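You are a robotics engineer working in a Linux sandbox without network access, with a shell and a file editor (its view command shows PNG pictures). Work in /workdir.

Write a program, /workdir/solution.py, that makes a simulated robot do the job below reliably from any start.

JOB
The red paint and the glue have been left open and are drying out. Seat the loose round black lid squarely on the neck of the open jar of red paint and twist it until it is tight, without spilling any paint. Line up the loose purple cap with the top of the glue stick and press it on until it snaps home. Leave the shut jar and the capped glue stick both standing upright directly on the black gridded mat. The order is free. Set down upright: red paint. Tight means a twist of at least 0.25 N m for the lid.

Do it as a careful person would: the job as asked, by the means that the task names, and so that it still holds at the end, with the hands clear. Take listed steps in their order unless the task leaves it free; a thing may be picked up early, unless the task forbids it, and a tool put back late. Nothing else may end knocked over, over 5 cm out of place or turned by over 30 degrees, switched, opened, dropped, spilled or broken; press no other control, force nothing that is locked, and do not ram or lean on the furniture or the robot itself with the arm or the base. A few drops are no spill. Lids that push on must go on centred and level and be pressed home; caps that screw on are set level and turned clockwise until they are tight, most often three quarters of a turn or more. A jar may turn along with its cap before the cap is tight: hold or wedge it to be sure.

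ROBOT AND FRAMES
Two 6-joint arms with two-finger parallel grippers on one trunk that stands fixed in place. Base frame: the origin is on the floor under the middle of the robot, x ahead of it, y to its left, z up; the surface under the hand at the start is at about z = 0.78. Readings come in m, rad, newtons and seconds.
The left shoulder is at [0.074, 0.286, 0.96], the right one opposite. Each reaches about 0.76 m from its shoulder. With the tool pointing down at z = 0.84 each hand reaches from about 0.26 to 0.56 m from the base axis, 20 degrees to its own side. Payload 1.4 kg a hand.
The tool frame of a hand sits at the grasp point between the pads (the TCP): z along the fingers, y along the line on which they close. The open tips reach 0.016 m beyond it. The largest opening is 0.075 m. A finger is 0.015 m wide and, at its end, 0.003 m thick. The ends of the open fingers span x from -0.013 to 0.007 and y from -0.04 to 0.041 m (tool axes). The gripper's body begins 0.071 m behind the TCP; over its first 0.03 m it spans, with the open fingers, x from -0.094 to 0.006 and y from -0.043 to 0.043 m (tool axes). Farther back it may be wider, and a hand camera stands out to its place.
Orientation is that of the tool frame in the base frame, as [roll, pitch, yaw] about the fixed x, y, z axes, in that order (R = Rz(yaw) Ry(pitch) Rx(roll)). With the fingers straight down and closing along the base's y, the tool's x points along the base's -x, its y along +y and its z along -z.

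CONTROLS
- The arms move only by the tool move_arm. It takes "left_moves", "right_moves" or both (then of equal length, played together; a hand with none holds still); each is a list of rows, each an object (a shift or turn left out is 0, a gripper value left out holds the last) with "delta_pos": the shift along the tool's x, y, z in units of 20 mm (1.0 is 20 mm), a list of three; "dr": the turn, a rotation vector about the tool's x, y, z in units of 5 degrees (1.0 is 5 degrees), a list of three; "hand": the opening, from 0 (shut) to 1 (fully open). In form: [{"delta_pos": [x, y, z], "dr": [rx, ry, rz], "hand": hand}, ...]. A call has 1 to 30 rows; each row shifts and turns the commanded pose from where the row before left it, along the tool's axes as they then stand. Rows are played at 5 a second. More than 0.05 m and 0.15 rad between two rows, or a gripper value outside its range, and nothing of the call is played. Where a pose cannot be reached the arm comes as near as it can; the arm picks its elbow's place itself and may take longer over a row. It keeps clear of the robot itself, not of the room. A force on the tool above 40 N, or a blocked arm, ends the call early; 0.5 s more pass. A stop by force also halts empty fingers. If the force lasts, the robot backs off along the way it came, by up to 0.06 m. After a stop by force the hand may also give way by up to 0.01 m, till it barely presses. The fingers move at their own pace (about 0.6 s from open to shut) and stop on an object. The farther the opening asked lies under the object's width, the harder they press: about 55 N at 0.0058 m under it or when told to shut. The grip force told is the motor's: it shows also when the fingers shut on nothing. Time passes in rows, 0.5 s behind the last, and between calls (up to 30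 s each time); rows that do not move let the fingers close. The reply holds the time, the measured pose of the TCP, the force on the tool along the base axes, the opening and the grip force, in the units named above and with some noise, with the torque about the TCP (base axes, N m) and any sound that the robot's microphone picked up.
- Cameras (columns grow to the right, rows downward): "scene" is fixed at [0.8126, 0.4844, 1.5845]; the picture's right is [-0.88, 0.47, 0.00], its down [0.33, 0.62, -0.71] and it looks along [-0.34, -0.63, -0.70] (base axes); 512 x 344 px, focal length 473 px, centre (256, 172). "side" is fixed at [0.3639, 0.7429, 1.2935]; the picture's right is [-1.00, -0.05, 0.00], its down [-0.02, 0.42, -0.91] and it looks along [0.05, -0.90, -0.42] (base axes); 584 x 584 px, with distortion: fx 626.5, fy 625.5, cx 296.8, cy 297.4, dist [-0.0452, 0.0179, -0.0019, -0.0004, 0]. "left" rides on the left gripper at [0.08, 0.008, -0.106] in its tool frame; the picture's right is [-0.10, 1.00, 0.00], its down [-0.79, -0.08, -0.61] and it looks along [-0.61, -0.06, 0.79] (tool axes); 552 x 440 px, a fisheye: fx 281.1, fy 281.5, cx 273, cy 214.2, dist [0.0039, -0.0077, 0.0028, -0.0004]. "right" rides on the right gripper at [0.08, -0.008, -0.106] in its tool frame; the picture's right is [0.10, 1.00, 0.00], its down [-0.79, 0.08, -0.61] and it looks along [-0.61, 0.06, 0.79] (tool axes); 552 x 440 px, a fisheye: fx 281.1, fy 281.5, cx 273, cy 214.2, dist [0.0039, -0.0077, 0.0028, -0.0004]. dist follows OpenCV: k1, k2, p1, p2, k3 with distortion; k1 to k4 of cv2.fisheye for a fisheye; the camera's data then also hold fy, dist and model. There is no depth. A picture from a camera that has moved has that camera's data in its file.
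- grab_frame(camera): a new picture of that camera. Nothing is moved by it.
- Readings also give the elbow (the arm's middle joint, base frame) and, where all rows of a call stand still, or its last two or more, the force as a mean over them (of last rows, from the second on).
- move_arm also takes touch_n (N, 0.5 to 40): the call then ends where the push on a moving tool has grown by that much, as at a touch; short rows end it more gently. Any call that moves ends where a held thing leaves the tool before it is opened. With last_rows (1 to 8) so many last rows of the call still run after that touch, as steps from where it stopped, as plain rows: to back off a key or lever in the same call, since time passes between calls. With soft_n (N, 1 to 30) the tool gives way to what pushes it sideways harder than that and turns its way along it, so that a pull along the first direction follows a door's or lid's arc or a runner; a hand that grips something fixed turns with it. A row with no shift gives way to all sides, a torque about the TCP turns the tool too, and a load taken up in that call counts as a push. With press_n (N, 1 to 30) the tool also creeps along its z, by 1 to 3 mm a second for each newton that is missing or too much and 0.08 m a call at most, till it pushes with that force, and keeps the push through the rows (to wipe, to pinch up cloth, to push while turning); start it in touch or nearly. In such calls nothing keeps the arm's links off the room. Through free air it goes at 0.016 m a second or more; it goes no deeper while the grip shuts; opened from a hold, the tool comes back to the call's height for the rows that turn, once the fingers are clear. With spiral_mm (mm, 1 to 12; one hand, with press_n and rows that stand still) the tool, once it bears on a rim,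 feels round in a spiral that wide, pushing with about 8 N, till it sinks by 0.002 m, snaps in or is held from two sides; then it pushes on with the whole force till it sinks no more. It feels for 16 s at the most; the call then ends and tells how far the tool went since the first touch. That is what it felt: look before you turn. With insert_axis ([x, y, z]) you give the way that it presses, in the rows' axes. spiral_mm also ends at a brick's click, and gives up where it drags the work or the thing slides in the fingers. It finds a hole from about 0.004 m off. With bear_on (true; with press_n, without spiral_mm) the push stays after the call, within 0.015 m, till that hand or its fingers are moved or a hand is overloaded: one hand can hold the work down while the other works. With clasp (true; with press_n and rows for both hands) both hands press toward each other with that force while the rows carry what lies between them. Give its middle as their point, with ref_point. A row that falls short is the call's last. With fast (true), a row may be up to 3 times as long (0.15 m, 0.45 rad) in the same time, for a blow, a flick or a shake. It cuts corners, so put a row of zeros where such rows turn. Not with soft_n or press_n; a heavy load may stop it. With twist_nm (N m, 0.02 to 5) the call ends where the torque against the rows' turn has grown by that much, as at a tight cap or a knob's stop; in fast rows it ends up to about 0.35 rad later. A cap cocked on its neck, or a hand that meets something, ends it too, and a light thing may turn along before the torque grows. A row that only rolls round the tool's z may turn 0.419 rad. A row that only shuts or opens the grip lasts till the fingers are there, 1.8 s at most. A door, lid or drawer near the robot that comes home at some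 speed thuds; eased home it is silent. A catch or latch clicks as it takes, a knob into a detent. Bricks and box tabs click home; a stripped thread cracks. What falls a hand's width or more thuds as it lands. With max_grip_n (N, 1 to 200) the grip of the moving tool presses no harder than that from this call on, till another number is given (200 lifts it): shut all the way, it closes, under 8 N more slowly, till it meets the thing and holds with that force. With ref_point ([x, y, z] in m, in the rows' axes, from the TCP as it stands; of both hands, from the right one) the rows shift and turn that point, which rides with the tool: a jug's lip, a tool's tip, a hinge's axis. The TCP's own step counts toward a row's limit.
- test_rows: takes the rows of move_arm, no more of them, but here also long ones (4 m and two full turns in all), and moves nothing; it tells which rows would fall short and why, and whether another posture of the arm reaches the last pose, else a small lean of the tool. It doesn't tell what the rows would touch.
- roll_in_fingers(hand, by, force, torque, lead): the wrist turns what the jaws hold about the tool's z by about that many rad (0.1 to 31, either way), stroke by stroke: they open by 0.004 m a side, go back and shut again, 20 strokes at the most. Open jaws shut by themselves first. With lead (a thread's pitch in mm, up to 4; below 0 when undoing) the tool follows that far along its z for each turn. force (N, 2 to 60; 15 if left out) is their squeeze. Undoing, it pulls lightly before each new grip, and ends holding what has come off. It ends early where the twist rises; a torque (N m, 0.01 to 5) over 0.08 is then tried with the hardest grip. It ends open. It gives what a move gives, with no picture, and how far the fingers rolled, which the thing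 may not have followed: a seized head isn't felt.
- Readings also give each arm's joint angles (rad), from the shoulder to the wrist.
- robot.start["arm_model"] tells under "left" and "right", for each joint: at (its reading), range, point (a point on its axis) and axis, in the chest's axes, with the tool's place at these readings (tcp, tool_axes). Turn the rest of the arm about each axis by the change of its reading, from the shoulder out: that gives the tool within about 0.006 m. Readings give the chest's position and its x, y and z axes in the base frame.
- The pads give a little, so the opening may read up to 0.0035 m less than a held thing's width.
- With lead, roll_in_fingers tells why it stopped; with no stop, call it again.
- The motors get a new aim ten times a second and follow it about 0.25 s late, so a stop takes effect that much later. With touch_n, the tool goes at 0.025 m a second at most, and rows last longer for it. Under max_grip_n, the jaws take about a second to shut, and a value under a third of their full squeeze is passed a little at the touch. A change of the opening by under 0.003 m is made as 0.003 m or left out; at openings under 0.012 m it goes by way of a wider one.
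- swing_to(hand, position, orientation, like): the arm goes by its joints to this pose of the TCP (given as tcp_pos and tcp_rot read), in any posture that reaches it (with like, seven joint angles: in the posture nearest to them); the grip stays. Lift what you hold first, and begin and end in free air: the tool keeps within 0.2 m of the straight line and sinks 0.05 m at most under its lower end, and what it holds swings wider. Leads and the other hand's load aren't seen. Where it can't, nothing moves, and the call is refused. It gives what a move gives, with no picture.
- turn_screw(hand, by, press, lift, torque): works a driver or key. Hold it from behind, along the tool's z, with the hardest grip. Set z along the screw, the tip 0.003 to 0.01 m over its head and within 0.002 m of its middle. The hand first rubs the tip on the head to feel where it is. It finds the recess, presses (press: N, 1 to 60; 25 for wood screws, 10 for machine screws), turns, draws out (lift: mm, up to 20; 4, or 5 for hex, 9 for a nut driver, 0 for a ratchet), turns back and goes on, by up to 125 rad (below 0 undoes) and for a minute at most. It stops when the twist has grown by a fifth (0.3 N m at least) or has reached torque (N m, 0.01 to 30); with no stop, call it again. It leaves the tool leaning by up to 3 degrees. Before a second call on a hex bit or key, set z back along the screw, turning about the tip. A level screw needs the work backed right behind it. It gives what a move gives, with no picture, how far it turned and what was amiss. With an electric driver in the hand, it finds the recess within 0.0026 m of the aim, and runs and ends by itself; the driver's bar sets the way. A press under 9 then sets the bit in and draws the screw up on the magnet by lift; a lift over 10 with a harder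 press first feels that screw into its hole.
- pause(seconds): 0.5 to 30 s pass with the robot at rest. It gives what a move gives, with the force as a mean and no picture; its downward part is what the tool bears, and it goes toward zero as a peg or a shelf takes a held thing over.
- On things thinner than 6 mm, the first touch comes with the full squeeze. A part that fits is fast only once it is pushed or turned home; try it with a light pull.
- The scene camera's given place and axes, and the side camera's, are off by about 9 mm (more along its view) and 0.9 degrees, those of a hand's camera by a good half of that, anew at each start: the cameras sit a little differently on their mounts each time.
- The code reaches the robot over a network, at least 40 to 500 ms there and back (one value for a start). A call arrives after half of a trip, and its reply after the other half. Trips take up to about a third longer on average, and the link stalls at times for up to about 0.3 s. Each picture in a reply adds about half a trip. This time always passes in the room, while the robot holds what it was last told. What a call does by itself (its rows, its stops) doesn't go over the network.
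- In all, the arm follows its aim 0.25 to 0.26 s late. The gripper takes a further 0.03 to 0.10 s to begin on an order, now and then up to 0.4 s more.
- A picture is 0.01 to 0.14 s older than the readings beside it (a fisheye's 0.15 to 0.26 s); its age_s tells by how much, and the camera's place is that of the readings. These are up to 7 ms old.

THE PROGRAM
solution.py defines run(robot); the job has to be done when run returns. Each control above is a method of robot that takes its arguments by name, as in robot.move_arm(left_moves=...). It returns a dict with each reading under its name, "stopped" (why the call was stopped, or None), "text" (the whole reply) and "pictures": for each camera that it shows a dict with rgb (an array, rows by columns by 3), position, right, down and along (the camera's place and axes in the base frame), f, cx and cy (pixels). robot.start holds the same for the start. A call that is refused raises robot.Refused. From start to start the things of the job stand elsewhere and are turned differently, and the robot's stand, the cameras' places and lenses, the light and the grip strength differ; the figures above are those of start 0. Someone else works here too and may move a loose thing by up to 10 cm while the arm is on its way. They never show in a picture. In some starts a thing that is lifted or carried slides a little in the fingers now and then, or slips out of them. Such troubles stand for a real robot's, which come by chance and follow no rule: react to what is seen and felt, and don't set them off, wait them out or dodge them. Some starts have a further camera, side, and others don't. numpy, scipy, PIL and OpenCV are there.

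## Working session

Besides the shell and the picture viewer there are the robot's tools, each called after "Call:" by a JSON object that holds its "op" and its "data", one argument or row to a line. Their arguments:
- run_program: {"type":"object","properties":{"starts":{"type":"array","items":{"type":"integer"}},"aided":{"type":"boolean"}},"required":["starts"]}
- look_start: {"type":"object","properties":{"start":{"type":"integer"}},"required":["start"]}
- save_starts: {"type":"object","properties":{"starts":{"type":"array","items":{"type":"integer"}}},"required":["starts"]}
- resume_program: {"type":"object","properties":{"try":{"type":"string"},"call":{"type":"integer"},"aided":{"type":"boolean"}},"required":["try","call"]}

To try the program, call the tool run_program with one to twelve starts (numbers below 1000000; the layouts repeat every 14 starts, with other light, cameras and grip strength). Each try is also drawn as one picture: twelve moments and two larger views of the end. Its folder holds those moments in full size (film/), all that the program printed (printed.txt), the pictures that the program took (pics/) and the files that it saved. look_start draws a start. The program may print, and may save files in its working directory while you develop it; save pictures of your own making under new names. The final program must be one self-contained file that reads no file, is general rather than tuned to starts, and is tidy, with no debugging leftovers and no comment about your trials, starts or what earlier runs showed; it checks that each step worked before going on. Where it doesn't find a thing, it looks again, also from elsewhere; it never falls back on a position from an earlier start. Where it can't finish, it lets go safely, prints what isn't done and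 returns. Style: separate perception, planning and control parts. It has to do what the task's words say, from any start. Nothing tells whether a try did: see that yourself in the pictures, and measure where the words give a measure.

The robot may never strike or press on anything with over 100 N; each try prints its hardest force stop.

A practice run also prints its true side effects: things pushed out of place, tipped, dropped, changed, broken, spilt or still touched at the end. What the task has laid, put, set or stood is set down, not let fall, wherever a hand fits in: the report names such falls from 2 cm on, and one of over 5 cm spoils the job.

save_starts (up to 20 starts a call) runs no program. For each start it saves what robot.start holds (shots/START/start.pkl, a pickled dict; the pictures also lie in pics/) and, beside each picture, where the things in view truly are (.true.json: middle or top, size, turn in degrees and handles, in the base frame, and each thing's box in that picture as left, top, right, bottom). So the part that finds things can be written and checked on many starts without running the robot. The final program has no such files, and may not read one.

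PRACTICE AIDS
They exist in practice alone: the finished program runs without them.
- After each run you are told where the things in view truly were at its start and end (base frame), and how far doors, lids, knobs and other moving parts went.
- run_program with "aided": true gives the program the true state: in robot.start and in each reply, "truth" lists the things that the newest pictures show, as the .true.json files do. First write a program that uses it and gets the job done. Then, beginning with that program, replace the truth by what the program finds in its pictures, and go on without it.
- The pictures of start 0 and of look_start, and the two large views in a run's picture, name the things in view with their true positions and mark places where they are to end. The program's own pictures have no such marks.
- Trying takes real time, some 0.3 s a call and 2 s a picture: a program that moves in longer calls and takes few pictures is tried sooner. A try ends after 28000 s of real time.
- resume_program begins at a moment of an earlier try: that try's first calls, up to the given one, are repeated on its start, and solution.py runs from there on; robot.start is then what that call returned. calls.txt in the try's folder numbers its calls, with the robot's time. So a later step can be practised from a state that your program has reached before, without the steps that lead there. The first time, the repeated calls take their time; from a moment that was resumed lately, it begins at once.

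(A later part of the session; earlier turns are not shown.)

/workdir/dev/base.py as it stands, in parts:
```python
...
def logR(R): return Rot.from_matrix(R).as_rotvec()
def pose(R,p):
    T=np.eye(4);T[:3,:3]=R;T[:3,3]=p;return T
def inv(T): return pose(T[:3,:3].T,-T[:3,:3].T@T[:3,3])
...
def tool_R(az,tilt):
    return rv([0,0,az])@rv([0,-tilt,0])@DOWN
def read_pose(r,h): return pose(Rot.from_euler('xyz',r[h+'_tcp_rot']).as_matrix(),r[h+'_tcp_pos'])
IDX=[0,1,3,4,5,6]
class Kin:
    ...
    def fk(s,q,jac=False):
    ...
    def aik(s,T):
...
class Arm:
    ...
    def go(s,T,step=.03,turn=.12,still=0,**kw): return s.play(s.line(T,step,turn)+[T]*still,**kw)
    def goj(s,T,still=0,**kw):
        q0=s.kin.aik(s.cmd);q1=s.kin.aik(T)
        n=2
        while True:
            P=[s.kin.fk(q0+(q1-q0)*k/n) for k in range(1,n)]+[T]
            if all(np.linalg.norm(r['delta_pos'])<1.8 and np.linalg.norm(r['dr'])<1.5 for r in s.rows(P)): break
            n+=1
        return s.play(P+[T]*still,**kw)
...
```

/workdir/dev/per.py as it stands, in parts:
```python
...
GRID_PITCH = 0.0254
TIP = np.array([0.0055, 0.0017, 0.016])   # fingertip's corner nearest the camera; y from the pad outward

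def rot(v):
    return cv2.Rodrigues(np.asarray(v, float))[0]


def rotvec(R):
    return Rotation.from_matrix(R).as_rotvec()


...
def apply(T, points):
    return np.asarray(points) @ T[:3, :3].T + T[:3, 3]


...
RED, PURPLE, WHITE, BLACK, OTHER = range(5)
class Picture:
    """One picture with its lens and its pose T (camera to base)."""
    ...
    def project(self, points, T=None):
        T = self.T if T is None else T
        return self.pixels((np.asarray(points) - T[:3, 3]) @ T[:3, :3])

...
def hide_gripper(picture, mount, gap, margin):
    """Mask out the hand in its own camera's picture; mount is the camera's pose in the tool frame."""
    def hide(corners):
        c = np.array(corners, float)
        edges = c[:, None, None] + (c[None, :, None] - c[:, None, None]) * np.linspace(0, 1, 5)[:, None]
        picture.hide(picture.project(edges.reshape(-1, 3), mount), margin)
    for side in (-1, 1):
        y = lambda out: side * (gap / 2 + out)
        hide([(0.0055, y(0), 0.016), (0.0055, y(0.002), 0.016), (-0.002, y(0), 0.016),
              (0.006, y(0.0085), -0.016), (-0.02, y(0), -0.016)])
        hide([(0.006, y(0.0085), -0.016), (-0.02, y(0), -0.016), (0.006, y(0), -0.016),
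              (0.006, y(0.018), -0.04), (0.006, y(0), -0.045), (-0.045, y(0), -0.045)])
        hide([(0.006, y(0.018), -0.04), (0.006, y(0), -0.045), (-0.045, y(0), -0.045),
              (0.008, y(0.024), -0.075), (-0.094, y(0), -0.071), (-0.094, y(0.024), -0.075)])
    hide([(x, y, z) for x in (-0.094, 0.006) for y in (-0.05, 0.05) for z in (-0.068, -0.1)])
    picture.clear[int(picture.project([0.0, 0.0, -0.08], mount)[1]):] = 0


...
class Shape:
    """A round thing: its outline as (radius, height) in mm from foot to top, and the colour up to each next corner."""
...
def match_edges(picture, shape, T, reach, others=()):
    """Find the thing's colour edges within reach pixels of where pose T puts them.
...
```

View /workdir/pics/z.png

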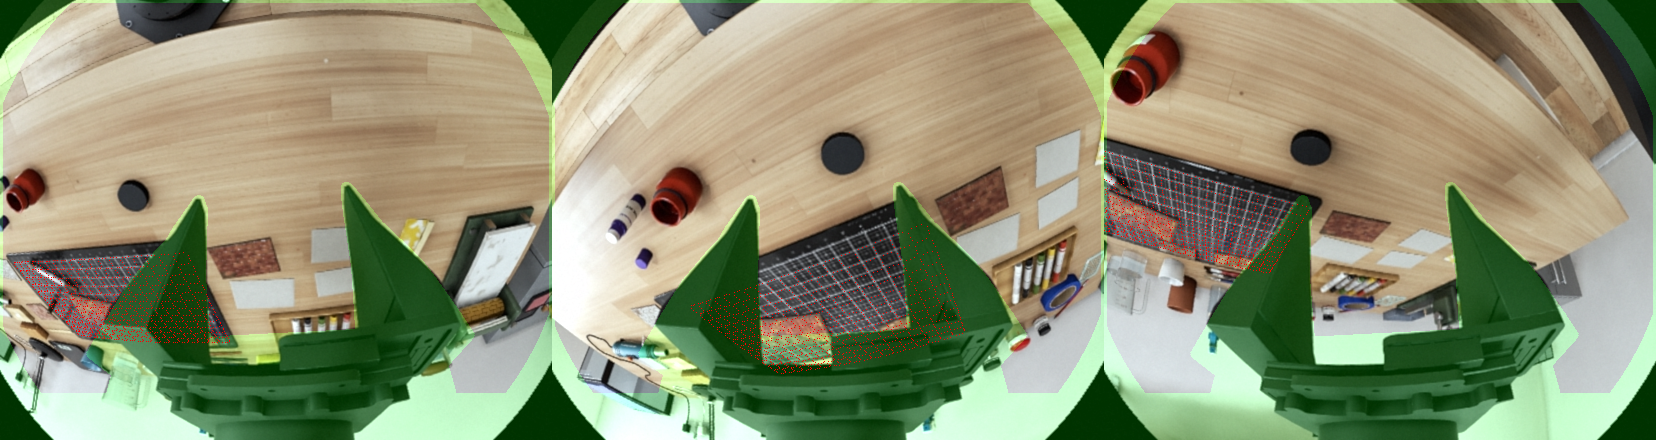

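```bash
cd /workdir/dev; cat > a10.py <<'E'
from gt2 import *
from base import Kin
from scipy.optimize import least_squares
np.set_printoptions(precision=2,suppress=True,linewidth=200)
def grav(k,q):
    T,J,P=k.fk(q,True)
    pts=[(P[1]+P[2])/2,(P[2]+P[3])/2,P[3],P[5],(P[5]+T[:3,3])/2];m=[1.4,1.0,.4,.4,.7];own=[1,2,3,4,5]
    tau=np.zeros(6)
    for p,mm,o in zip(pts,m,own):
        for j in range(o+1): tau[j]+=J[3:,j]@np.cross(p-P[j],[0,0,-9.81*mm])
    return tau
for f in sys.argv[1:]:
    st,L=pickle.load(open(f,'rb'))
    for h in('left','right'):
        k=Kin(st,h);E=[e for e in L if e['cam']==h and e['n']>200 and e['sh']>.48 and abs(e['T'][1,3]-e['pic']['position'][1])<.016]
        if len(E)<5: continue
        D=[]
        for e in E:
            tool=read_pose(e['r'],h);q=k.aik(tool)
            D.append((q,e['M'],e['T'],grav(k,q),np.sign(k.aik(e['cmd'])-q)))
        for name,use in(('off',(0,0,0)),('+sag',(1,0,0)),('+sag+base',(1,1,0)),('+sag+base+tool',(1,1,1))):
            def res(x,raw=False):
                o=[]
                for q,M,T,tau,sg in D:
                    C=k.fk(q+x[:6]+use[0]*x[12:18]*tau)@pose(rot(x[9:12]),x[6:9]*use[2])@M;C[:3,3]+=x[18:21]*use[1]
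                    o.append(np.r_[((C@inv(M))[:3,3]-(T@inv(M))[:3,3])*1e3,np.degrees(rotvec(C[:3,:3]@T[:3,:3].T))])
                o=np.array(o)
                if raw: return o
                return np.r_[(o/[1,1,1,.15,.15,.15]).ravel(),x[:6]/.04,x[6:9]/.004,x[9:12]/.008,x[12:18]/.003,x[18:]/.004]
            x=least_squares(res,np.zeros(21)).x
            print(f[3:-4],h[0],name,len(D),'off',np.degrees(x[:6]),'tool',x[6:9]*1e3,np.degrees(x[9:12]),'sag',x[13:16]*1e3,'base',x[18:]*1e3,'rms',np.sqrt((res(x,True)**2).mean(0)))
E
python3 a10.py gt_003_start0.pkl gt_003_start3.pkl gt_004_start2.pkl
```

```text
003_start0 l off 5 off [-0.08  0.46 -0.43  0.53  0.51 -1.93] tool [ 0.  0. -0.] [ 0.04  0.07 -0.16] sag [0. 0. 0.] base [0. 0. 0.] rms [1.34 1.41 0.73 0.18 0.05 0.13]
003_start0 l +sag 5 off [-0.08  0.51 -0.55  0.58  0.54 -1.9 ] tool [ 0.  0. -0.] [ 0.07  0.05 -0.14] sag [-0.05  0.28  0.41] base [0. 0. 0.] rms [1.3  1.33 0.69 0.16 0.06 0.12]
003_start0 l +sag+base 5 off [-0.05 -0.32  0.18  0.48  0.49 -2.  ] tool [ 0. -0.  0.] [ 0.06 -0.05 -0.26] sag [0.5  0.27 0.49] base [ 2.65 -1.24 -0.25] rms [0.88 1.38 0.46 0.13 0.07 0.11]
003_start0 l +sag+base+tool 5 off [ 0.11 -0.02  0.22  0.37  0.45 -1.52] tool [ 0.2   1.15 -3.19] [ 0.03 -0.09  0.05] sag [ 0.41 -0.14  0.32] base [ 3.62  0.01 -1.83] rms [0.27 0.85 0.47 0.12 0.09 0.1 ]
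003_start0 r off 9 off [-0.66  0.36 -0.4   0.8  -0.61  2.89] tool [ 0. -0. -0.] [-0.25  0.39  0.39] sag [0. 0. 0.] base [0. 0. 0.] rms [1.18 1.02 1.34 0.21 0.06 0.21]
003_start0 r +sag 9 off [-0.68  0.19 -1.14  0.86 -0.6   3.  ] tool [ 0. -0.  0.] [-0.27  0.33  0.27] sag [0.39 2.59 1.2 ] base [0. 0. 0.] rms [1.06 0.95 1.38 0.17 0.05 0.19]
003_start0 r +sag+base 9 off [-0.44 -0.3  -0.85  0.93 -0.69  3.07] tool [-0.  0.  0.] [-0.2   0.23  0.43] sag [0.7  2.84 2.13] base [ 2.56 -0.76 -0.49] rms [0.93 1.18 1.18 0.13 0.04 0.17]
003_start0 r +sag+base+tool 9 off [-0.31 -0.32  0.12  0.23 -0.73  3.48] tool [ 1.78  0.16 -3.5 ] [-0.15  0.19  0.14] sag [0.92 1.65 1.72] base [ 4.79 -2.76 -0.1 ] rms [0.43 0.87 0.86 0.11 0.06 0.17]
003_start3 l off 9 off [ 0.84 -1.93  2.4  -2.79  0.32  1.17] tool [ 0. -0. -0.] [ 0.25 -0.24 -2.11] sag [0. 0. 0.] base [0. 0. 0.] rms [2.22 3.93 2.81 0.18 0.19 0.17]
003_start3 l +sag 9 off [ 0.71 -3.24  1.52 -2.72  0.12  1.43] tool [ 0. -0.  0.] [ 0.14 -0.48 -1.67] sag [2.58 3.51 3.83] base [0. 0. 0.] rms [1.92 3.79 1.3  0.18 0.23 0.18]
003_start3 l +sag+base 9 off [ 0.15 -0.45 -1.18 -1.95  0.4   1.9 ] tool [-0. -0.  0.] [ 0.3  -0.05 -0.67] sag [0.72 2.22 3.16] base [-11.76   1.89  -2.36] rms [0.83 1.07 0.58 0.11 0.11 0.17]
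003_start3 l +sag+base+tool 9 off [ 0.29 -0.56 -0.72 -2.09  0.36  2.59] tool [ 0.89  1.44 -2.67] [ 0.26 -0.08 -0.12] sag [0.91 1.27 2.93] base [-9.61  2.35 -3.79] rms [0.4  0.65 0.55 0.1  0.12 0.17]
003_start3 r off 8 off [-0.57  1.53 -1.8   2.16 -0.03 -1.19] tool [ 0. -0. -0.] [-0.1  -0.23 -0.22] sag [0. 0. 0.] base [0. 0. 0.] rms [1.97 1.57 1.88 0.25 0.07 0.19]
003_start3 r +sag 8 off [-0.52  1.91 -2.61  2.23  0.09 -1.16] tool [ 0. -0.  0.] [-0.21 -0.2  -0.17] sag [-0.65  2.54  1.44] base [0. 0. 0.] rms [1.84 1.58 1.53 0.26 0.09 0.17]
003_start3 r +sag+base 8 off [-0.25  0.2  -0.2   1.52 -0.05 -1.28] tool [-0.  0. -0.] [-0.14 -0.44  0.21] sag [0.35 1.73 1.15] base [7.15 1.42 1.93] rms [0.79 0.91 0.94 0.18 0.09 0.15]
003_start3 r +sag+base+tool 8 off [-0.21  0.15  0.03  1.4  -0.06 -0.99] tool [ 0.4  -0.05 -3.08] [-0.13 -0.45 -0.04] sag [0.49 1.36 0.92] base [ 8.06  0.57 -0.23] rms [0.47 0.65 0.8  0.17 0.11 0.15]
004_start2 l off 6 off [-1.17  1.39 -1.49  2.9   0.23  1.16] tool [-0. -0.  0.] [ 0.84  0.05 -0.23] sag [0. 0. 0.] base [0. 0. 0.] rms [0.77 4.32 1.36 0.19 0.14 0.14]
004_start2 l +sag 6 off [-1.16  2.57 -1.07  2.81  0.26  1.16] tool [-0. -0.  0.] [ 0.85  0.14 -0.24] sag [-2.44 -1.03 -1.84] base [0. 0. 0.] rms [0.7  4.32 0.74 0.22 0.1  0.14]
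004_start2 l +sag+base 6 off [-0.47  1.99 -0.96  2.99  0.15  1.9 ] tool [-0.  0. -0.] [ 0.52  0.12 -0.15] sag [-2.02 -0.79 -1.47] base [ 4.23  4.72 -1.57] rms [0.44 4.29 0.68 0.13 0.06 0.14]
004_start2 l +sag+base+tool 6 off [-0.38  2.82 -1.98  2.78  0.15  2.03] tool [ 5.93  1.34 -3.03] [ 0.48  0.2  -0.09] sag [-1.27 -1.17 -0.47] base [5.56 4.53 0.5 ] rms [0.5  3.88 0.74 0.11 0.06 0.14]
004_start2 r off 9 off [-0.32  1.63 -2.01  2.85  0.75 -0.13] tool [-0.  0. -0.] [-0.03 -0.47 -0.19] sag [0. 0. 0.] base [0. 0. 0.] rms [1.52 2.64 1.47 0.42 0.12 0.09]
004_start2 r +sag 9 off [-0.28  0.28 -3.96  2.69  0.85 -0.1 ] tool [ 0. -0.  0.] [-0.12 -0.4  -0.2 ] sag [2.35 6.71 4.3 ] base [0. 0. 0.] rms [1.42 2.43 1.26 0.34 0.12 0.09]
004_start2 r +sag+base 9 off [ 0.15 -2.12 -0.93  2.09  1.    0.14] tool [-0. -0. -0.] [-0.16 -0.66 -0.02] sag [3.69 5.21 4.2 ] base [9.29 1.47 0.14] rms [0.5  1.34 0.88 0.28 0.17 0.1 ]
004_start2 r +sag+base+tool 9 off [ 0.07 -1.12 -1.18  1.82  1.03  0.04] tool [ 4.18  0.04 -3.44] [-0.2  -0.54  0.  ] sag [3.44 3.68 3.92] base [10.25  2.09  0.86] rms [0.29 0.84 0.49 0.29 0.16 0.09]
```

```bash
cd /workdir/dev; sed -i 's/TIP = np.array(\[0.0055, 0.0017, 0.016\])/TIP = np.array([0.0065, 0.0017, 0.013])/; s/hide(\[(0.0055, y(0), 0.016), (0.0055, y(0.002), 0.016), (-0.002, y(0), 0.016),/hide([(0.0065, y(0), 0.013), (0.0065, y(0.002), 0.013), (-0.001, y(0), 0.013),/' per.py
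cat > a11.py <<'E'
from gt2 import *
from scipy.optimize import least_squares
np.set_printoptions(precision=2,suppress=True,linewidth=200)
def jar(p): return Shape('brick red paint jar',[(0,0,RED),(p[0]-2,0,RED),(p[0],p[1],RED),(p[0],p[2],RED),(p[3],p[4],RED),(p[5],p[7],BLACK),(p[6],p[7],BLACK),(p[6],p[8],BLACK),(p[5],p[8],RED),(p[5],p[9],RED),(p[5]-2,p[9],RED),(p[5]-2,30,RED),(0,30)])
def stick(p): return Shape('glue stick',[(0,0,PURPLE),(p[0],0,PURPLE),(p[0],p[1],WHITE),(p[0],p[2],PURPLE),(p[0],p[3],PURPLE),(p[4],p[3],PURPLE),(p[4],p[5],PURPLE),(p[6],p[5],WHITE),(p[6],p[7],WHITE),(0,p[7])])
def cap(p): return Shape('glue stick cap',[(0,0,PURPLE),(p[0],0,PURPLE),(p[0],p[1],PURPLE),(0,p[1])])
def lid(p): return Shape('lid',[(0,0,BLACK),(p[0],0,BLACK),(p[0],p[1]-.8,BLACK),(p[0]-.8,p[1],BLACK),(0,p[1])])
MOD=[(jar,[27,2.5,33,24,39,19.5,22,42.5,45,58]),(stick,[11.5,12,55,61,9.7,72,8.3,80]),(cap,[11.5,26]),(lid,[23,13])]
data=[]
for f in('gt_004_start2.pkl','gt_003_start0.pkl','gt_003_start3.pkl'):
    st,L=pickle.load(open(f,'rb'));th={t['name']:t for t in st['truth']}
    for e in L:
        if e['n']>300 and e['sh']>.5 and abs(e['T'][1,3]-e['pic']['position'][1])<.016:
            p=Picture(e['pic']);p.T=e['T'];hide_gripper(p,e['M'],e['r'][e['cam']+'_finger_gap'],3);data.append((p,th))
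tiles=[]
for fn,p0 in MOD:
    par=np.array(p0,float);name=fn(par).name
    V=[]
    for p,th in data:
        T=pose(np.eye(3),np.r_[th[name]['centre'][:2],.78]);uv=p.project(T[:3,3]+[0,0,.02]);d=np.linalg.norm(p.T[:3,3]-T[:3,3]-[0,0,.02])
        if d<.235 and 20<uv[0]<530 and 15<uv[1]<300: V.append([p,T,d])
    V=sorted(V,key=lambda v:v[2])[:14]
    for reach in(5,4,3,2,2,1.5):
        S=fn(par);obs=[]
        for p,T,d in V:
            P,m,n,tr=match_edges(p,S,T,reach)
            r=np.hypot(P[:,0],P[:,1]);a=np.c_[S.r,S.z];b=np.diff(a,axis=0)
            q=np.c_[r,P[:,2]][:,None]-a[:-1];f=np.clip((q*b).sum(2)/(b*b).sum(1),0,1);k=np.linalg.norm(q-f[...,None]*b,axis=2).argmin(1)
            obs.append((k,f[np.arange(len(k)),k],P[:,:2]/r[:,None],m,n,tr))
        def res(x,raw=0):
            S=fn(x[:len(par)]);o=[]
            for i,((p,T,d),(k,f,u,m,n,tr)) in enumerate(zip(V,obs)):
                r=S.r[k]*(1-f)+S.r[k+1]*f;z=S.z[k]*(1-f)+S.z[k+1]*f
                o.append(((p.project(apply(T,np.c_[u*r[:,None],z])+x[len(par)+3*i:][:3]*1e-3)-m)*n).sum(1))
            if raw: return o
            return np.r_[np.concatenate(o),(x[len(par):].reshape(-1,3)*[.05,.05,3]).ravel(),(x[:len(par)]-p0)*.2]
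        x=least_squares(res,np.r_[par,np.zeros(3*len(V))],loss='cauchy',f_scale=.4).x;par=x[:len(par)]
        for i,v in enumerate(V): v[1][:2,3]+=x[len(par)+3*i:][:2]*1e-3
    print(name,par,'med',[round(float(np.median(np.abs(o))),2) if len(o) else 0 for o in res(x,1)],[(len(o[0]),o[5]) for o in obs][:6])
    S=fn(par)
    for (p,T,d),o in list(zip(V,obs))[:6:1]:
        c=p.project(T[:3,3]+[0,0,S.height/2]);w=int(max(S.height,2*S.radius)*281/d*.62);k=290/(2*w)
        A=np.array([[k,0,145-k*c[0]],[0,k,145-k*c[1]]]);im=cv2.warpAffine(p.rgb,A,(290,290),flags=cv2.INTER_CUBIC).clip(0,255).astype(np.uint8)
        P,m,n,tr=match_edges(p,S,T,1.5)
        for u in p.project(apply(T,P)): cv2.circle(im,tuple(np.round(A@np.r_[u,1]).astype(int)),1,(0,255,0),-1)
        tiles.append(im)
cv2.imwrite('../pics/z.png',np.vstack([np.hstack(tiles[i:i+6]) for i in range(0,24,6)])[...,::-1])
E
python3 gt2.py ../runs/003_start0 ../runs/003_start3 ../runs/004_start2 >/dev/null; time python3 a11.py
```

```text
brick red paint jar [26.15  3.22 29.91 23.05 38.71 19.82 22.44 44.13 46.31 58.07] med [0.13, 0.17, 0.19, 0.17, 0.17, 0.24, 0.17, 0.18, 0.16] [(153, 162), (129, 154), (161, 182), (119, 158), (146, 157), (128, 151)]
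glue stick [11.6  14.98 55.87 61.14  9.71 71.51  8.59 78.71] med [0.13, 0.11, 0.17, 0.11, 0.21, 0.12, 0.11] [(161, 169), (124, 130), (135, 150), (80, 89), (124, 146), (69, 75)]
glue stick cap [11.42 25.5 ] med [0.26, 0.13, 0.17, 0.08, 0.07, 0.07] [(54, 55), (45, 47), (40, 66), (37, 38), (32, 36), (34, 38)]
lid [22.67 12.36] med [0.1, 0.07, 0.12] [(77, 77), (67, 67), (67, 71)]Traceback (most recent call last):
  File "/workdir/dev/a11.py", line 47, in <module>
    cv2.imwrite('../pics/z.png',np.vstack([np.hstack(tiles[i:i+6]) for i in range(0,24,6)])[...,::-1])
                                ~~~~~~~~~^^^^^^^^^^^^^^^^^^^^^^^^^^^^^^^^^^^^^^^^^^^^^^^^^^
    return _nx.concatenate(arrs, 0, dtype=dtype, casting=casting)
           ~~~~~~~~~~~~~~~^^^^^^^^^^^^^^^^^^^^^^^^^^^^^^^^^^^^^^^
ValueError: all the input array dimensions except for the concatenation axis must match exactly, but along dimension 1, the array at index 0 has size 1740 and the array at index 3 has size 870

real	0m2.804s
user	0m4.567s
sys	0m0.220s
```

View /workdir/pics/z.png

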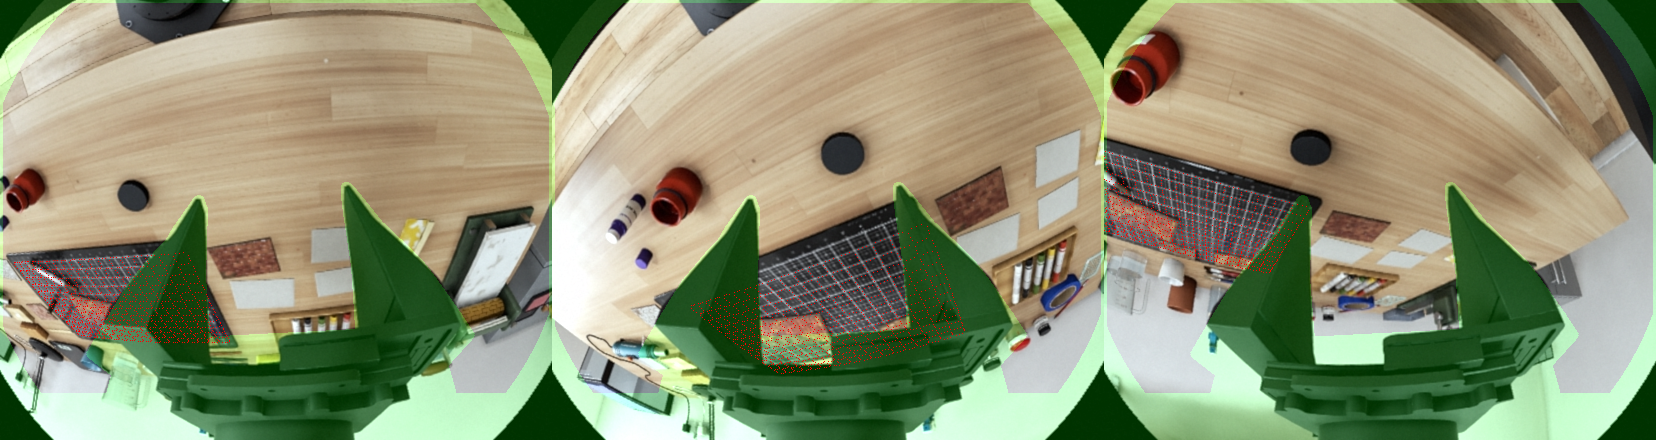

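```bash
cd /workdir/dev; sed -i 's/^cv2.imwrite/tiles+=[tiles[0]*0]*6\ncv2.imwrite/' a11.py; python3 a11.py >/dev/null
```

```text
(no output)
```

View /workdir/pics/z.png

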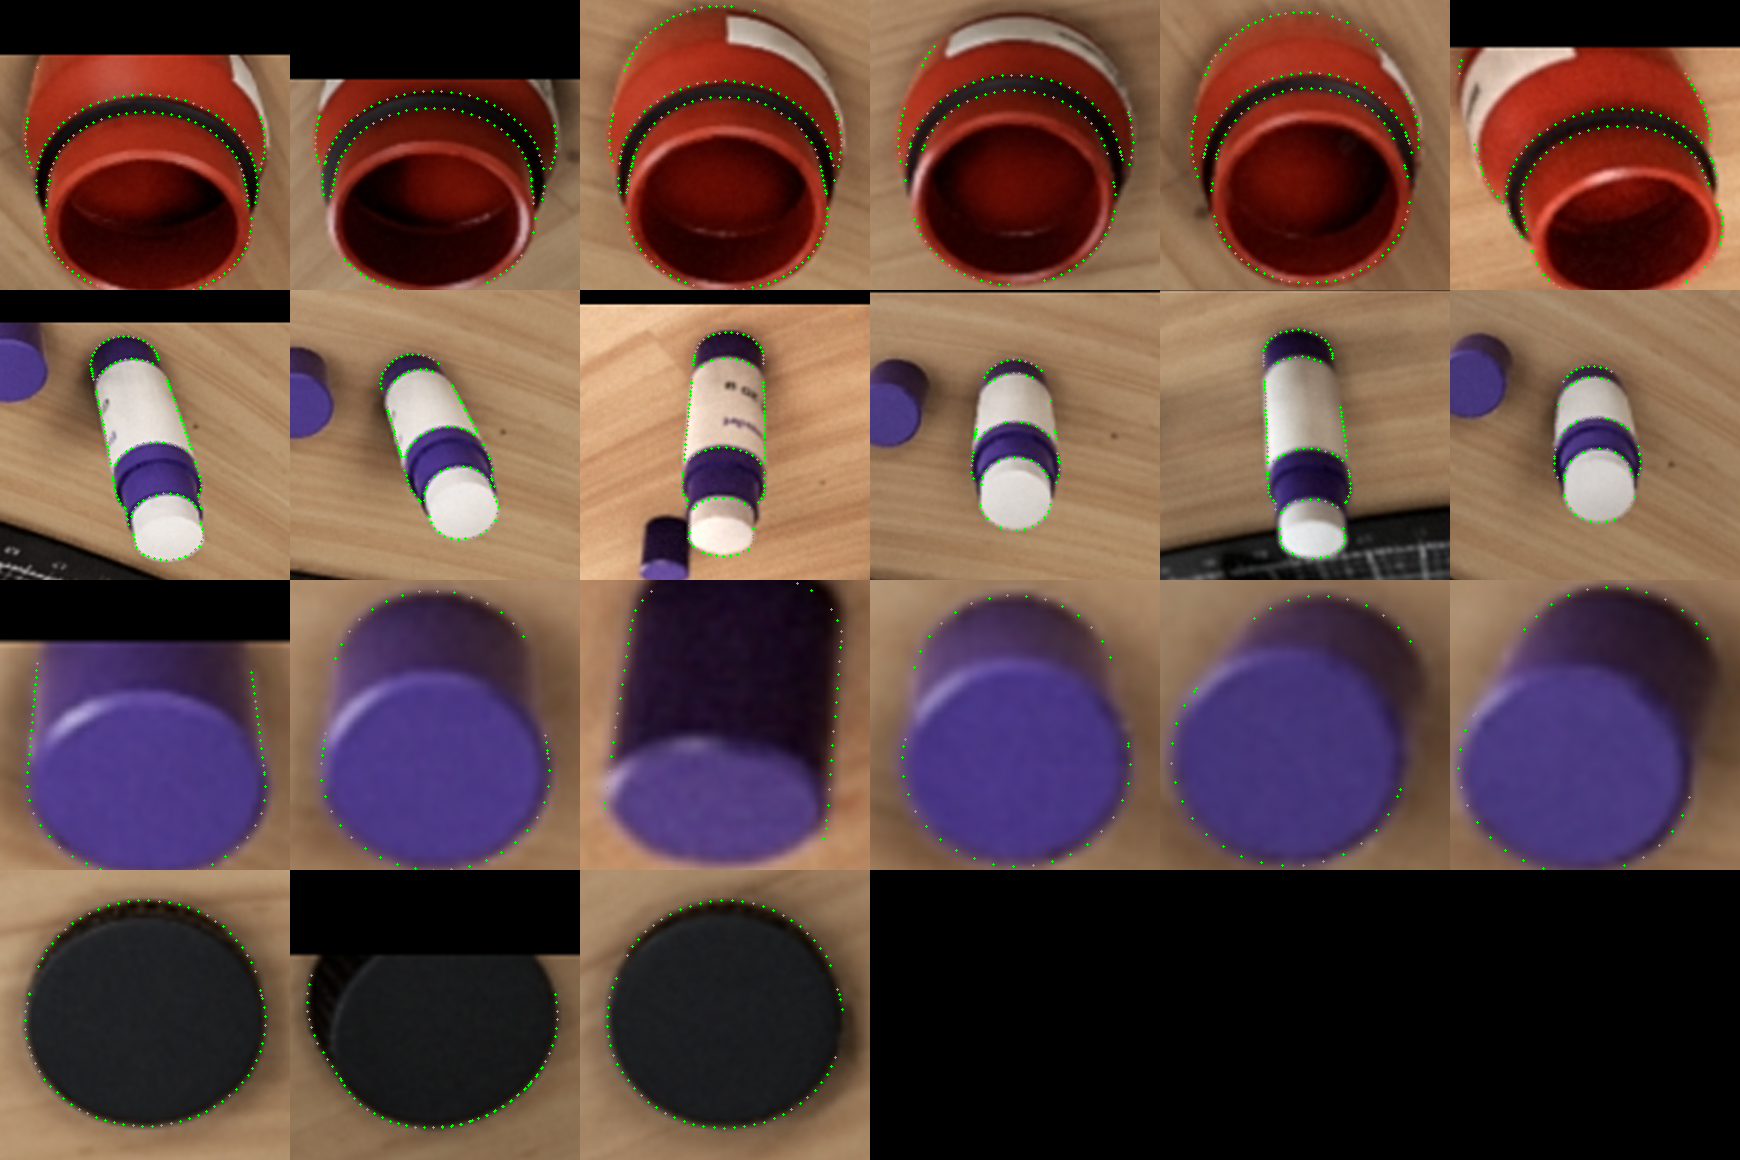

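```bash
cd /workdir/dev; cat > a12.py <<'E'
from base import *
np.set_printoptions(precision=2,suppress=True,linewidth=200)
st,log=pickle.load(open('../runs/004_start2/log.pkl','rb'))
k=Kin(st,'right');X=[];Y=[];Q=[]
for e in log:
    if 'pic' in e or e['h']!='right' or not e['tag'].startswith('j'): continue
    r=e['r'];q=k.aik(read_pose(r,'right'));T,J,P=k.fk(q,True)
    X.append(k.aik(e['cmd'])-q);Y.append(J.T@np.r_[r['right_ft_force'],r['right_moment']]);Q.append(q-np.array(r['right_joint angles'])[IDX])
X=np.array(X);Y=np.array(Y)
print('q diff',np.mean(Q,0)*1e3,np.std(Q,0)*1e3)
for j in range(6):
    A=np.c_[X[:,j],np.ones(len(X))];c=np.linalg.lstsq(A,Y[:,j],rcond=None)[0]
    print(j,c,'res',np.std(Y[:,j]-A@c).round(3),'std',Y[:,j].std().round(3))
print((X[-18:]*1e3).round(0).T);print(Y[-18:].T)
E
python3 a12.py
```

```text
q diff [ 0.22  0.22  0.03 -0.37 -0.07 -0.15] [0.72 0.86 1.18 1.15 0.85 0.81]
0 [-29.01  -0.03] res 0.241 std 0.247
1 [-2.97  0.05] res 0.435 std 0.435
2 [-117.86    0.53] res 0.832 std 0.916
3 [15.39  0.12] res 0.627 std 0.629
4 [0.78 0.03] res 0.101 std 0.101
5 [-4.69 -0.01] res 0.051 std 0.053
[[  0.   3.   1.   0.   1.  -1.   0.  -0.  -0.   2.   1.   0.  -1.   0.   0.   1.  -1.   1.]
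 [  2.   1.   0.   1.  -0.   1.   0.   0.   1.   0.   1.   0.   1.   1.   0.   0.   0.  -0.]
 [ -1.   2.   2.   1.   3.   2.   3.   2.   2.   3.   1.   2.   2.   1.   2.   4.  10.  10.]
 [ -4.  -7.  -8.  -7.  -5.  -4.  -5.  -5.  -5.  -5.  -4.  -5.  -5.  -4.  -5.  -8. -10. -10.]
 [  5.   7.   6.   5.   5.   2.   0.  -2.  -2.   0.   1.  -0.  -3.   1.  -1.   0.  -1.  -2.]
 [ -1.  -0.  10.   8.   6.   5.  -2.  -6.  -8.  -8.  -2.  -7. -12.  -4.   5.   7.   5.   6.]]
[[-0.16 -0.26 -0.22  0.11  0.2  -0.4  -0.4  -0.06 -0.39 -0.01 -0.3   0.42  0.36 -0.11 -0.31  0.01 -0.35  0.27]
 [-0.02  0.26  0.66  0.65  0.56  0.14 -0.04  0.29  0.13  0.15  0.35  0.45 -0.08  0.76  0.57  0.92 -0.02  0.16]
 [-0.11  0.01  1.03  1.46  1.25  0.46 -0.18  0.07  0.19  0.17  0.77  0.93 -0.19  1.2   1.19  1.66 -0.81  0.46]
 [-0.08 -0.13  0.57  0.94  0.82  0.31 -0.12 -0.09  0.11  0.1   0.51  0.59 -0.1   0.66  0.74  1.   -0.73  0.32]
 [ 0.02  0.07  0.09 -0.06 -0.03  0.12  0.11 -0.    0.14 -0.02  0.09 -0.21 -0.16  0.01  0.12  0.01  0.13 -0.11]
 [-0.05  0.03 -0.08 -0.04 -0.05 -0.14  0.03  0.04  0.02  0.04  0.04  0.14  0.04  0.05 -0.05 -0.06 -0.15 -0.01]]
```

```bash
cd /workdir/dev; cat > e4.py <<'E'
def run(robot):
    log=[];np.set_printoptions(precision=1,suppress=True,linewidth=250)
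    A={h:Arm(robot,h,log) for h in('left','right')}
    D=np.radians;a=A['right'];k=a.kin
    A['left'].goj(pose(tool_R(0,0),[.35,.35,1.0]))
    DB=np.array([3,9,9,8,5,5])*1e-3
    def err(T): return np.r_[(a.T[:3,3]-T[:3,3])*1e3,np.degrees(logR(a.T[:3,:3]@T[:3,:3].T))]
    for strat in('A','B','C','D'):
      for x,y,az,t in((.42,-.15,20,15),(.36,-.05,40,5),(.45,-.25,0,25)):
        T=pose(tool_R(D(az),D(t)),[x,y,.92]);U=T.copy();U[2,3]+=.04
        a.goj(U);out=[];bias=np.zeros(6)
        for i in range(12):
            if i>=5: T=T.copy();T[2,3]-=.002
            qt=k.aik(T);e=qt-k.aik(a.T)
            if strat=='A':
                if i: bias+=.7*last
                a.go(k.fk(qt+bias))
            elif strat=='B':
                if i: bias+=.3*last
                a.go(k.fk(qt+bias+DB*np.tanh(e/.003)))
            elif strat=='C':
                a.go(k.fk(qt+DB*np.tanh(e/.002)),still=1)
            else:
                if i: bias+=.5*last
                a.go(k.fk(qt+bias),step=.01,still=2)
            last=qt-k.aik(a.T);out.append(err(T))
        out=np.array(out)
        print(strat,'xy',np.hypot(out[:,0],out[:,1]),'z',out[:,2],'ang',np.linalg.norm(out[:,3:],axis=1).max().round(1))
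    pickle.dump((robot.start,log),open('log.pkl','wb'))
E
cat base.py e4.py > ../solution.py
```

```text
(no output)
```

Call:
{"op": "run_program", "data": {
  "starts": [2]
}}

```text
start 2: the program ran to its end; ended at 163 s after 157 calls; force stops 0; side effects: none; picture: runs/005_start2/film.png
truly, at the start (base frame, m): brick red paint jar middle [0.353, 0.047, 0.809], turned -171.0 degrees; glass craft mat top [0.695, -0.05, 0.786], turned -90.0 degrees; glue stick middle [0.423, -0.16, 0.82], turned 68.0 degrees; glue stick cap middle [0.43, -0.2, 0.793], turned -90.0 degrees; lid middle [0.43, 0.15, 0.786], turned -90.0 degrees; brown crayon twist knob middle [0.547, -0.194, 0.794], turned to 1260.0 degrees (shut 0.0, open 1260.0); brown crayon middle [0.579, -0.154, 0.794], turned -129.0 degrees; brown crayon stick middle [0.613, -0.112, 0.794], slid to 0.028 (shut 0.0, open 0.028); wet paste panel middle [0.57, -0.375, 0.782], turned -96.0 degrees; glazed brick panel middle [0.575, 0.28, 0.782], turned -85.0 degrees; brown crayon cap middle [0.68, -0.24, 0.806], turned -90.0 degrees
truly, at the end (base frame, m): brick red paint jar middle [0.353, 0.047, 0.809], turned -171.0 degrees; glass craft mat top [0.695, -0.05, 0.786], turned -90.0 degrees; glue stick middle [0.423, -0.16, 0.82], turned 68.0 degrees; glue stick cap middle [0.43, -0.2, 0.793], turned -90.0 degrees; brown crayon twist knob middle [0.547, -0.194, 0.794], turned to 1260.0 degrees (shut 0.0, open 1260.0); brown crayon middle [0.579, -0.154, 0.794], turned -129.0 degrees; wet paste panel middle [0.57, -0.375, 0.782], turned -96.0 degrees; brown crayon stick middle [0.613, -0.112, 0.794], slid to 0.028 (shut 0.0, open 0.028); brown crayon cap middle [0.68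, -0.24, 0.806], turned -90.0 degrees; lid middle [0.43, 0.15, 0.786], turned -90.0 degrees; blank grey board middle [0.565, 0.43, 0.781], turned -93.0 degrees; glazed brick panel middle [0.575, 0.28, 0.782], turned -85.0 degrees; ruined brick wall panel middle [0.713, -0.095, 0.79], turned -104.0 degrees; glass craft mat middle [0.695, -0.05, 0.783], turned -90.0 degrees; powdered panel middle [0.75, -0.38, 0.782], turned -82.0 degrees; paste spreader middle [0.575, 0.55, 0.784], turned -12.0 degrees
truly, parts that move: brown crayon twist knob turns from 0 (shut) to 1260 (open) degrees: 1260 at the start, 1260 to 1260 on the way, 1260 at the end; brown crayon stick slides from 0 (shut) to 28 (open) mm: 28 at the start, 28 to 28 on the way, 28 at the end
A xy [1.2 0.8 1.3 1.7 0.4 0.5 2.3 0.2 1.  0.7 0.6 0. ] z [ 5.3  0.7 -2.6 -2.  -0.3  1.6  3.4  1.2 -0.2  1.2 -0.2 -0.9] ang 0.6
A xy [0.2 0.4 1.4 0.  0.5 1.2 0.4 0.6 0.6 0.3 0.4 0.9] z [ 4.8  1.7 -2.  -1.4 -1.5  0.3 -1.8 -2.8 -0.9  1.1 -1.5 -0.8] ang 0.8
A xy [2.  0.9 0.9 0.9 0.4 0.9 1.5 0.7 0.6 0.6 0.8 1.4] z [ 5.4 -0.5 -0.8 -1.9 -1.4  0.8  2.9  1.2  0.8  0.8 -1.6  0.3] ang 0.9
B xy [1.  0.5 0.4 0.4 1.  1.1 0.6 1.1 0.6 0.9 1.1 0.8] z [ 0.5  0.1  0.1  0.  -1.2  0.4  0.4 -1.   1.1  0.8 -0.1 -0.1] ang 0.4
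B xy [0.4 0.6 0.4 0.3 0.1 1.1 0.7 1.7 1.6 1.2 1.3 0.3] z [ 0.1 -0.7 -0.2 -0.3 -0.4  1.3 -2.  -0.3 -1.4  0.4  0.9  0.6] ang 0.4
B xy [1.2 0.4 1.4 0.8 0.3 0.4 0.1 0.3 0.8 1.5 1.1 0.7] z [ 2.4 -0.5 -0.3  0.4  0.4 -0.5  0.5  1.   0.2 -1.7  0.3 -0.6] ang 0.4
C xy [0.5 2.7 1.4 1.1 0.8 0.4 0.7 0.3 0.4 0.9 0.3 0.8] z [ 0.7  0.1  0.6 -0.1 -0.2  0.5  1.1  1.7  1.6  1.3  0.6 -1.1] ang 0.5
C xy [0.9 1.5 1.4 0.8 1.  0.6 0.7 0.3 0.4 0.2 0.4 0.4] z [-1.3 -0.5 -0.5  0.5  0.6 -1.7  0.4 -0.3  0.4 -0.4  1.7 -0.5] ang 0.3
C xy [2.4 1.2 1.2 1.1 1.1 0.8 0.1 0.9 0.3 1.2 0.5 0.6] z [ 0.4 -0.3 -0.4 -0.4 -0.4 -0.3 -0.5 -0.8 -0.5  1.8 -1.   0.5] ang 0.4
D xy [1.2 0.5 0.4 0.5 0.5 0.7 1.  0.1 1.3 0.9 0.6 0.4] z [ 6.3  1.9  0.5  0.2  0.1  1.6  0.   0.6  0.4 -0.4  0.2  0.4] ang 0.9
D xy [1.6 1.2 0.9 0.7 0.4 0.5 0.6 0.8 0.4 0.3 0.2 0.6] z [ 6.8  2.3 -0.1 -0.2 -0.2  0.4  1.2 -0.8  0.4  0.8  1.  -0.3] ang 0.8
D xy [0.3 0.6 0.3 0.2 0.2 0.3 0.3 0.1 0.3 0.5 0.5 0.5] z [ 4.9  2.2 -0.6 -0.5 -0.5 -0.5  0.4  1.4  1.5  1.5 -1.   0.8] ang 0.7
```

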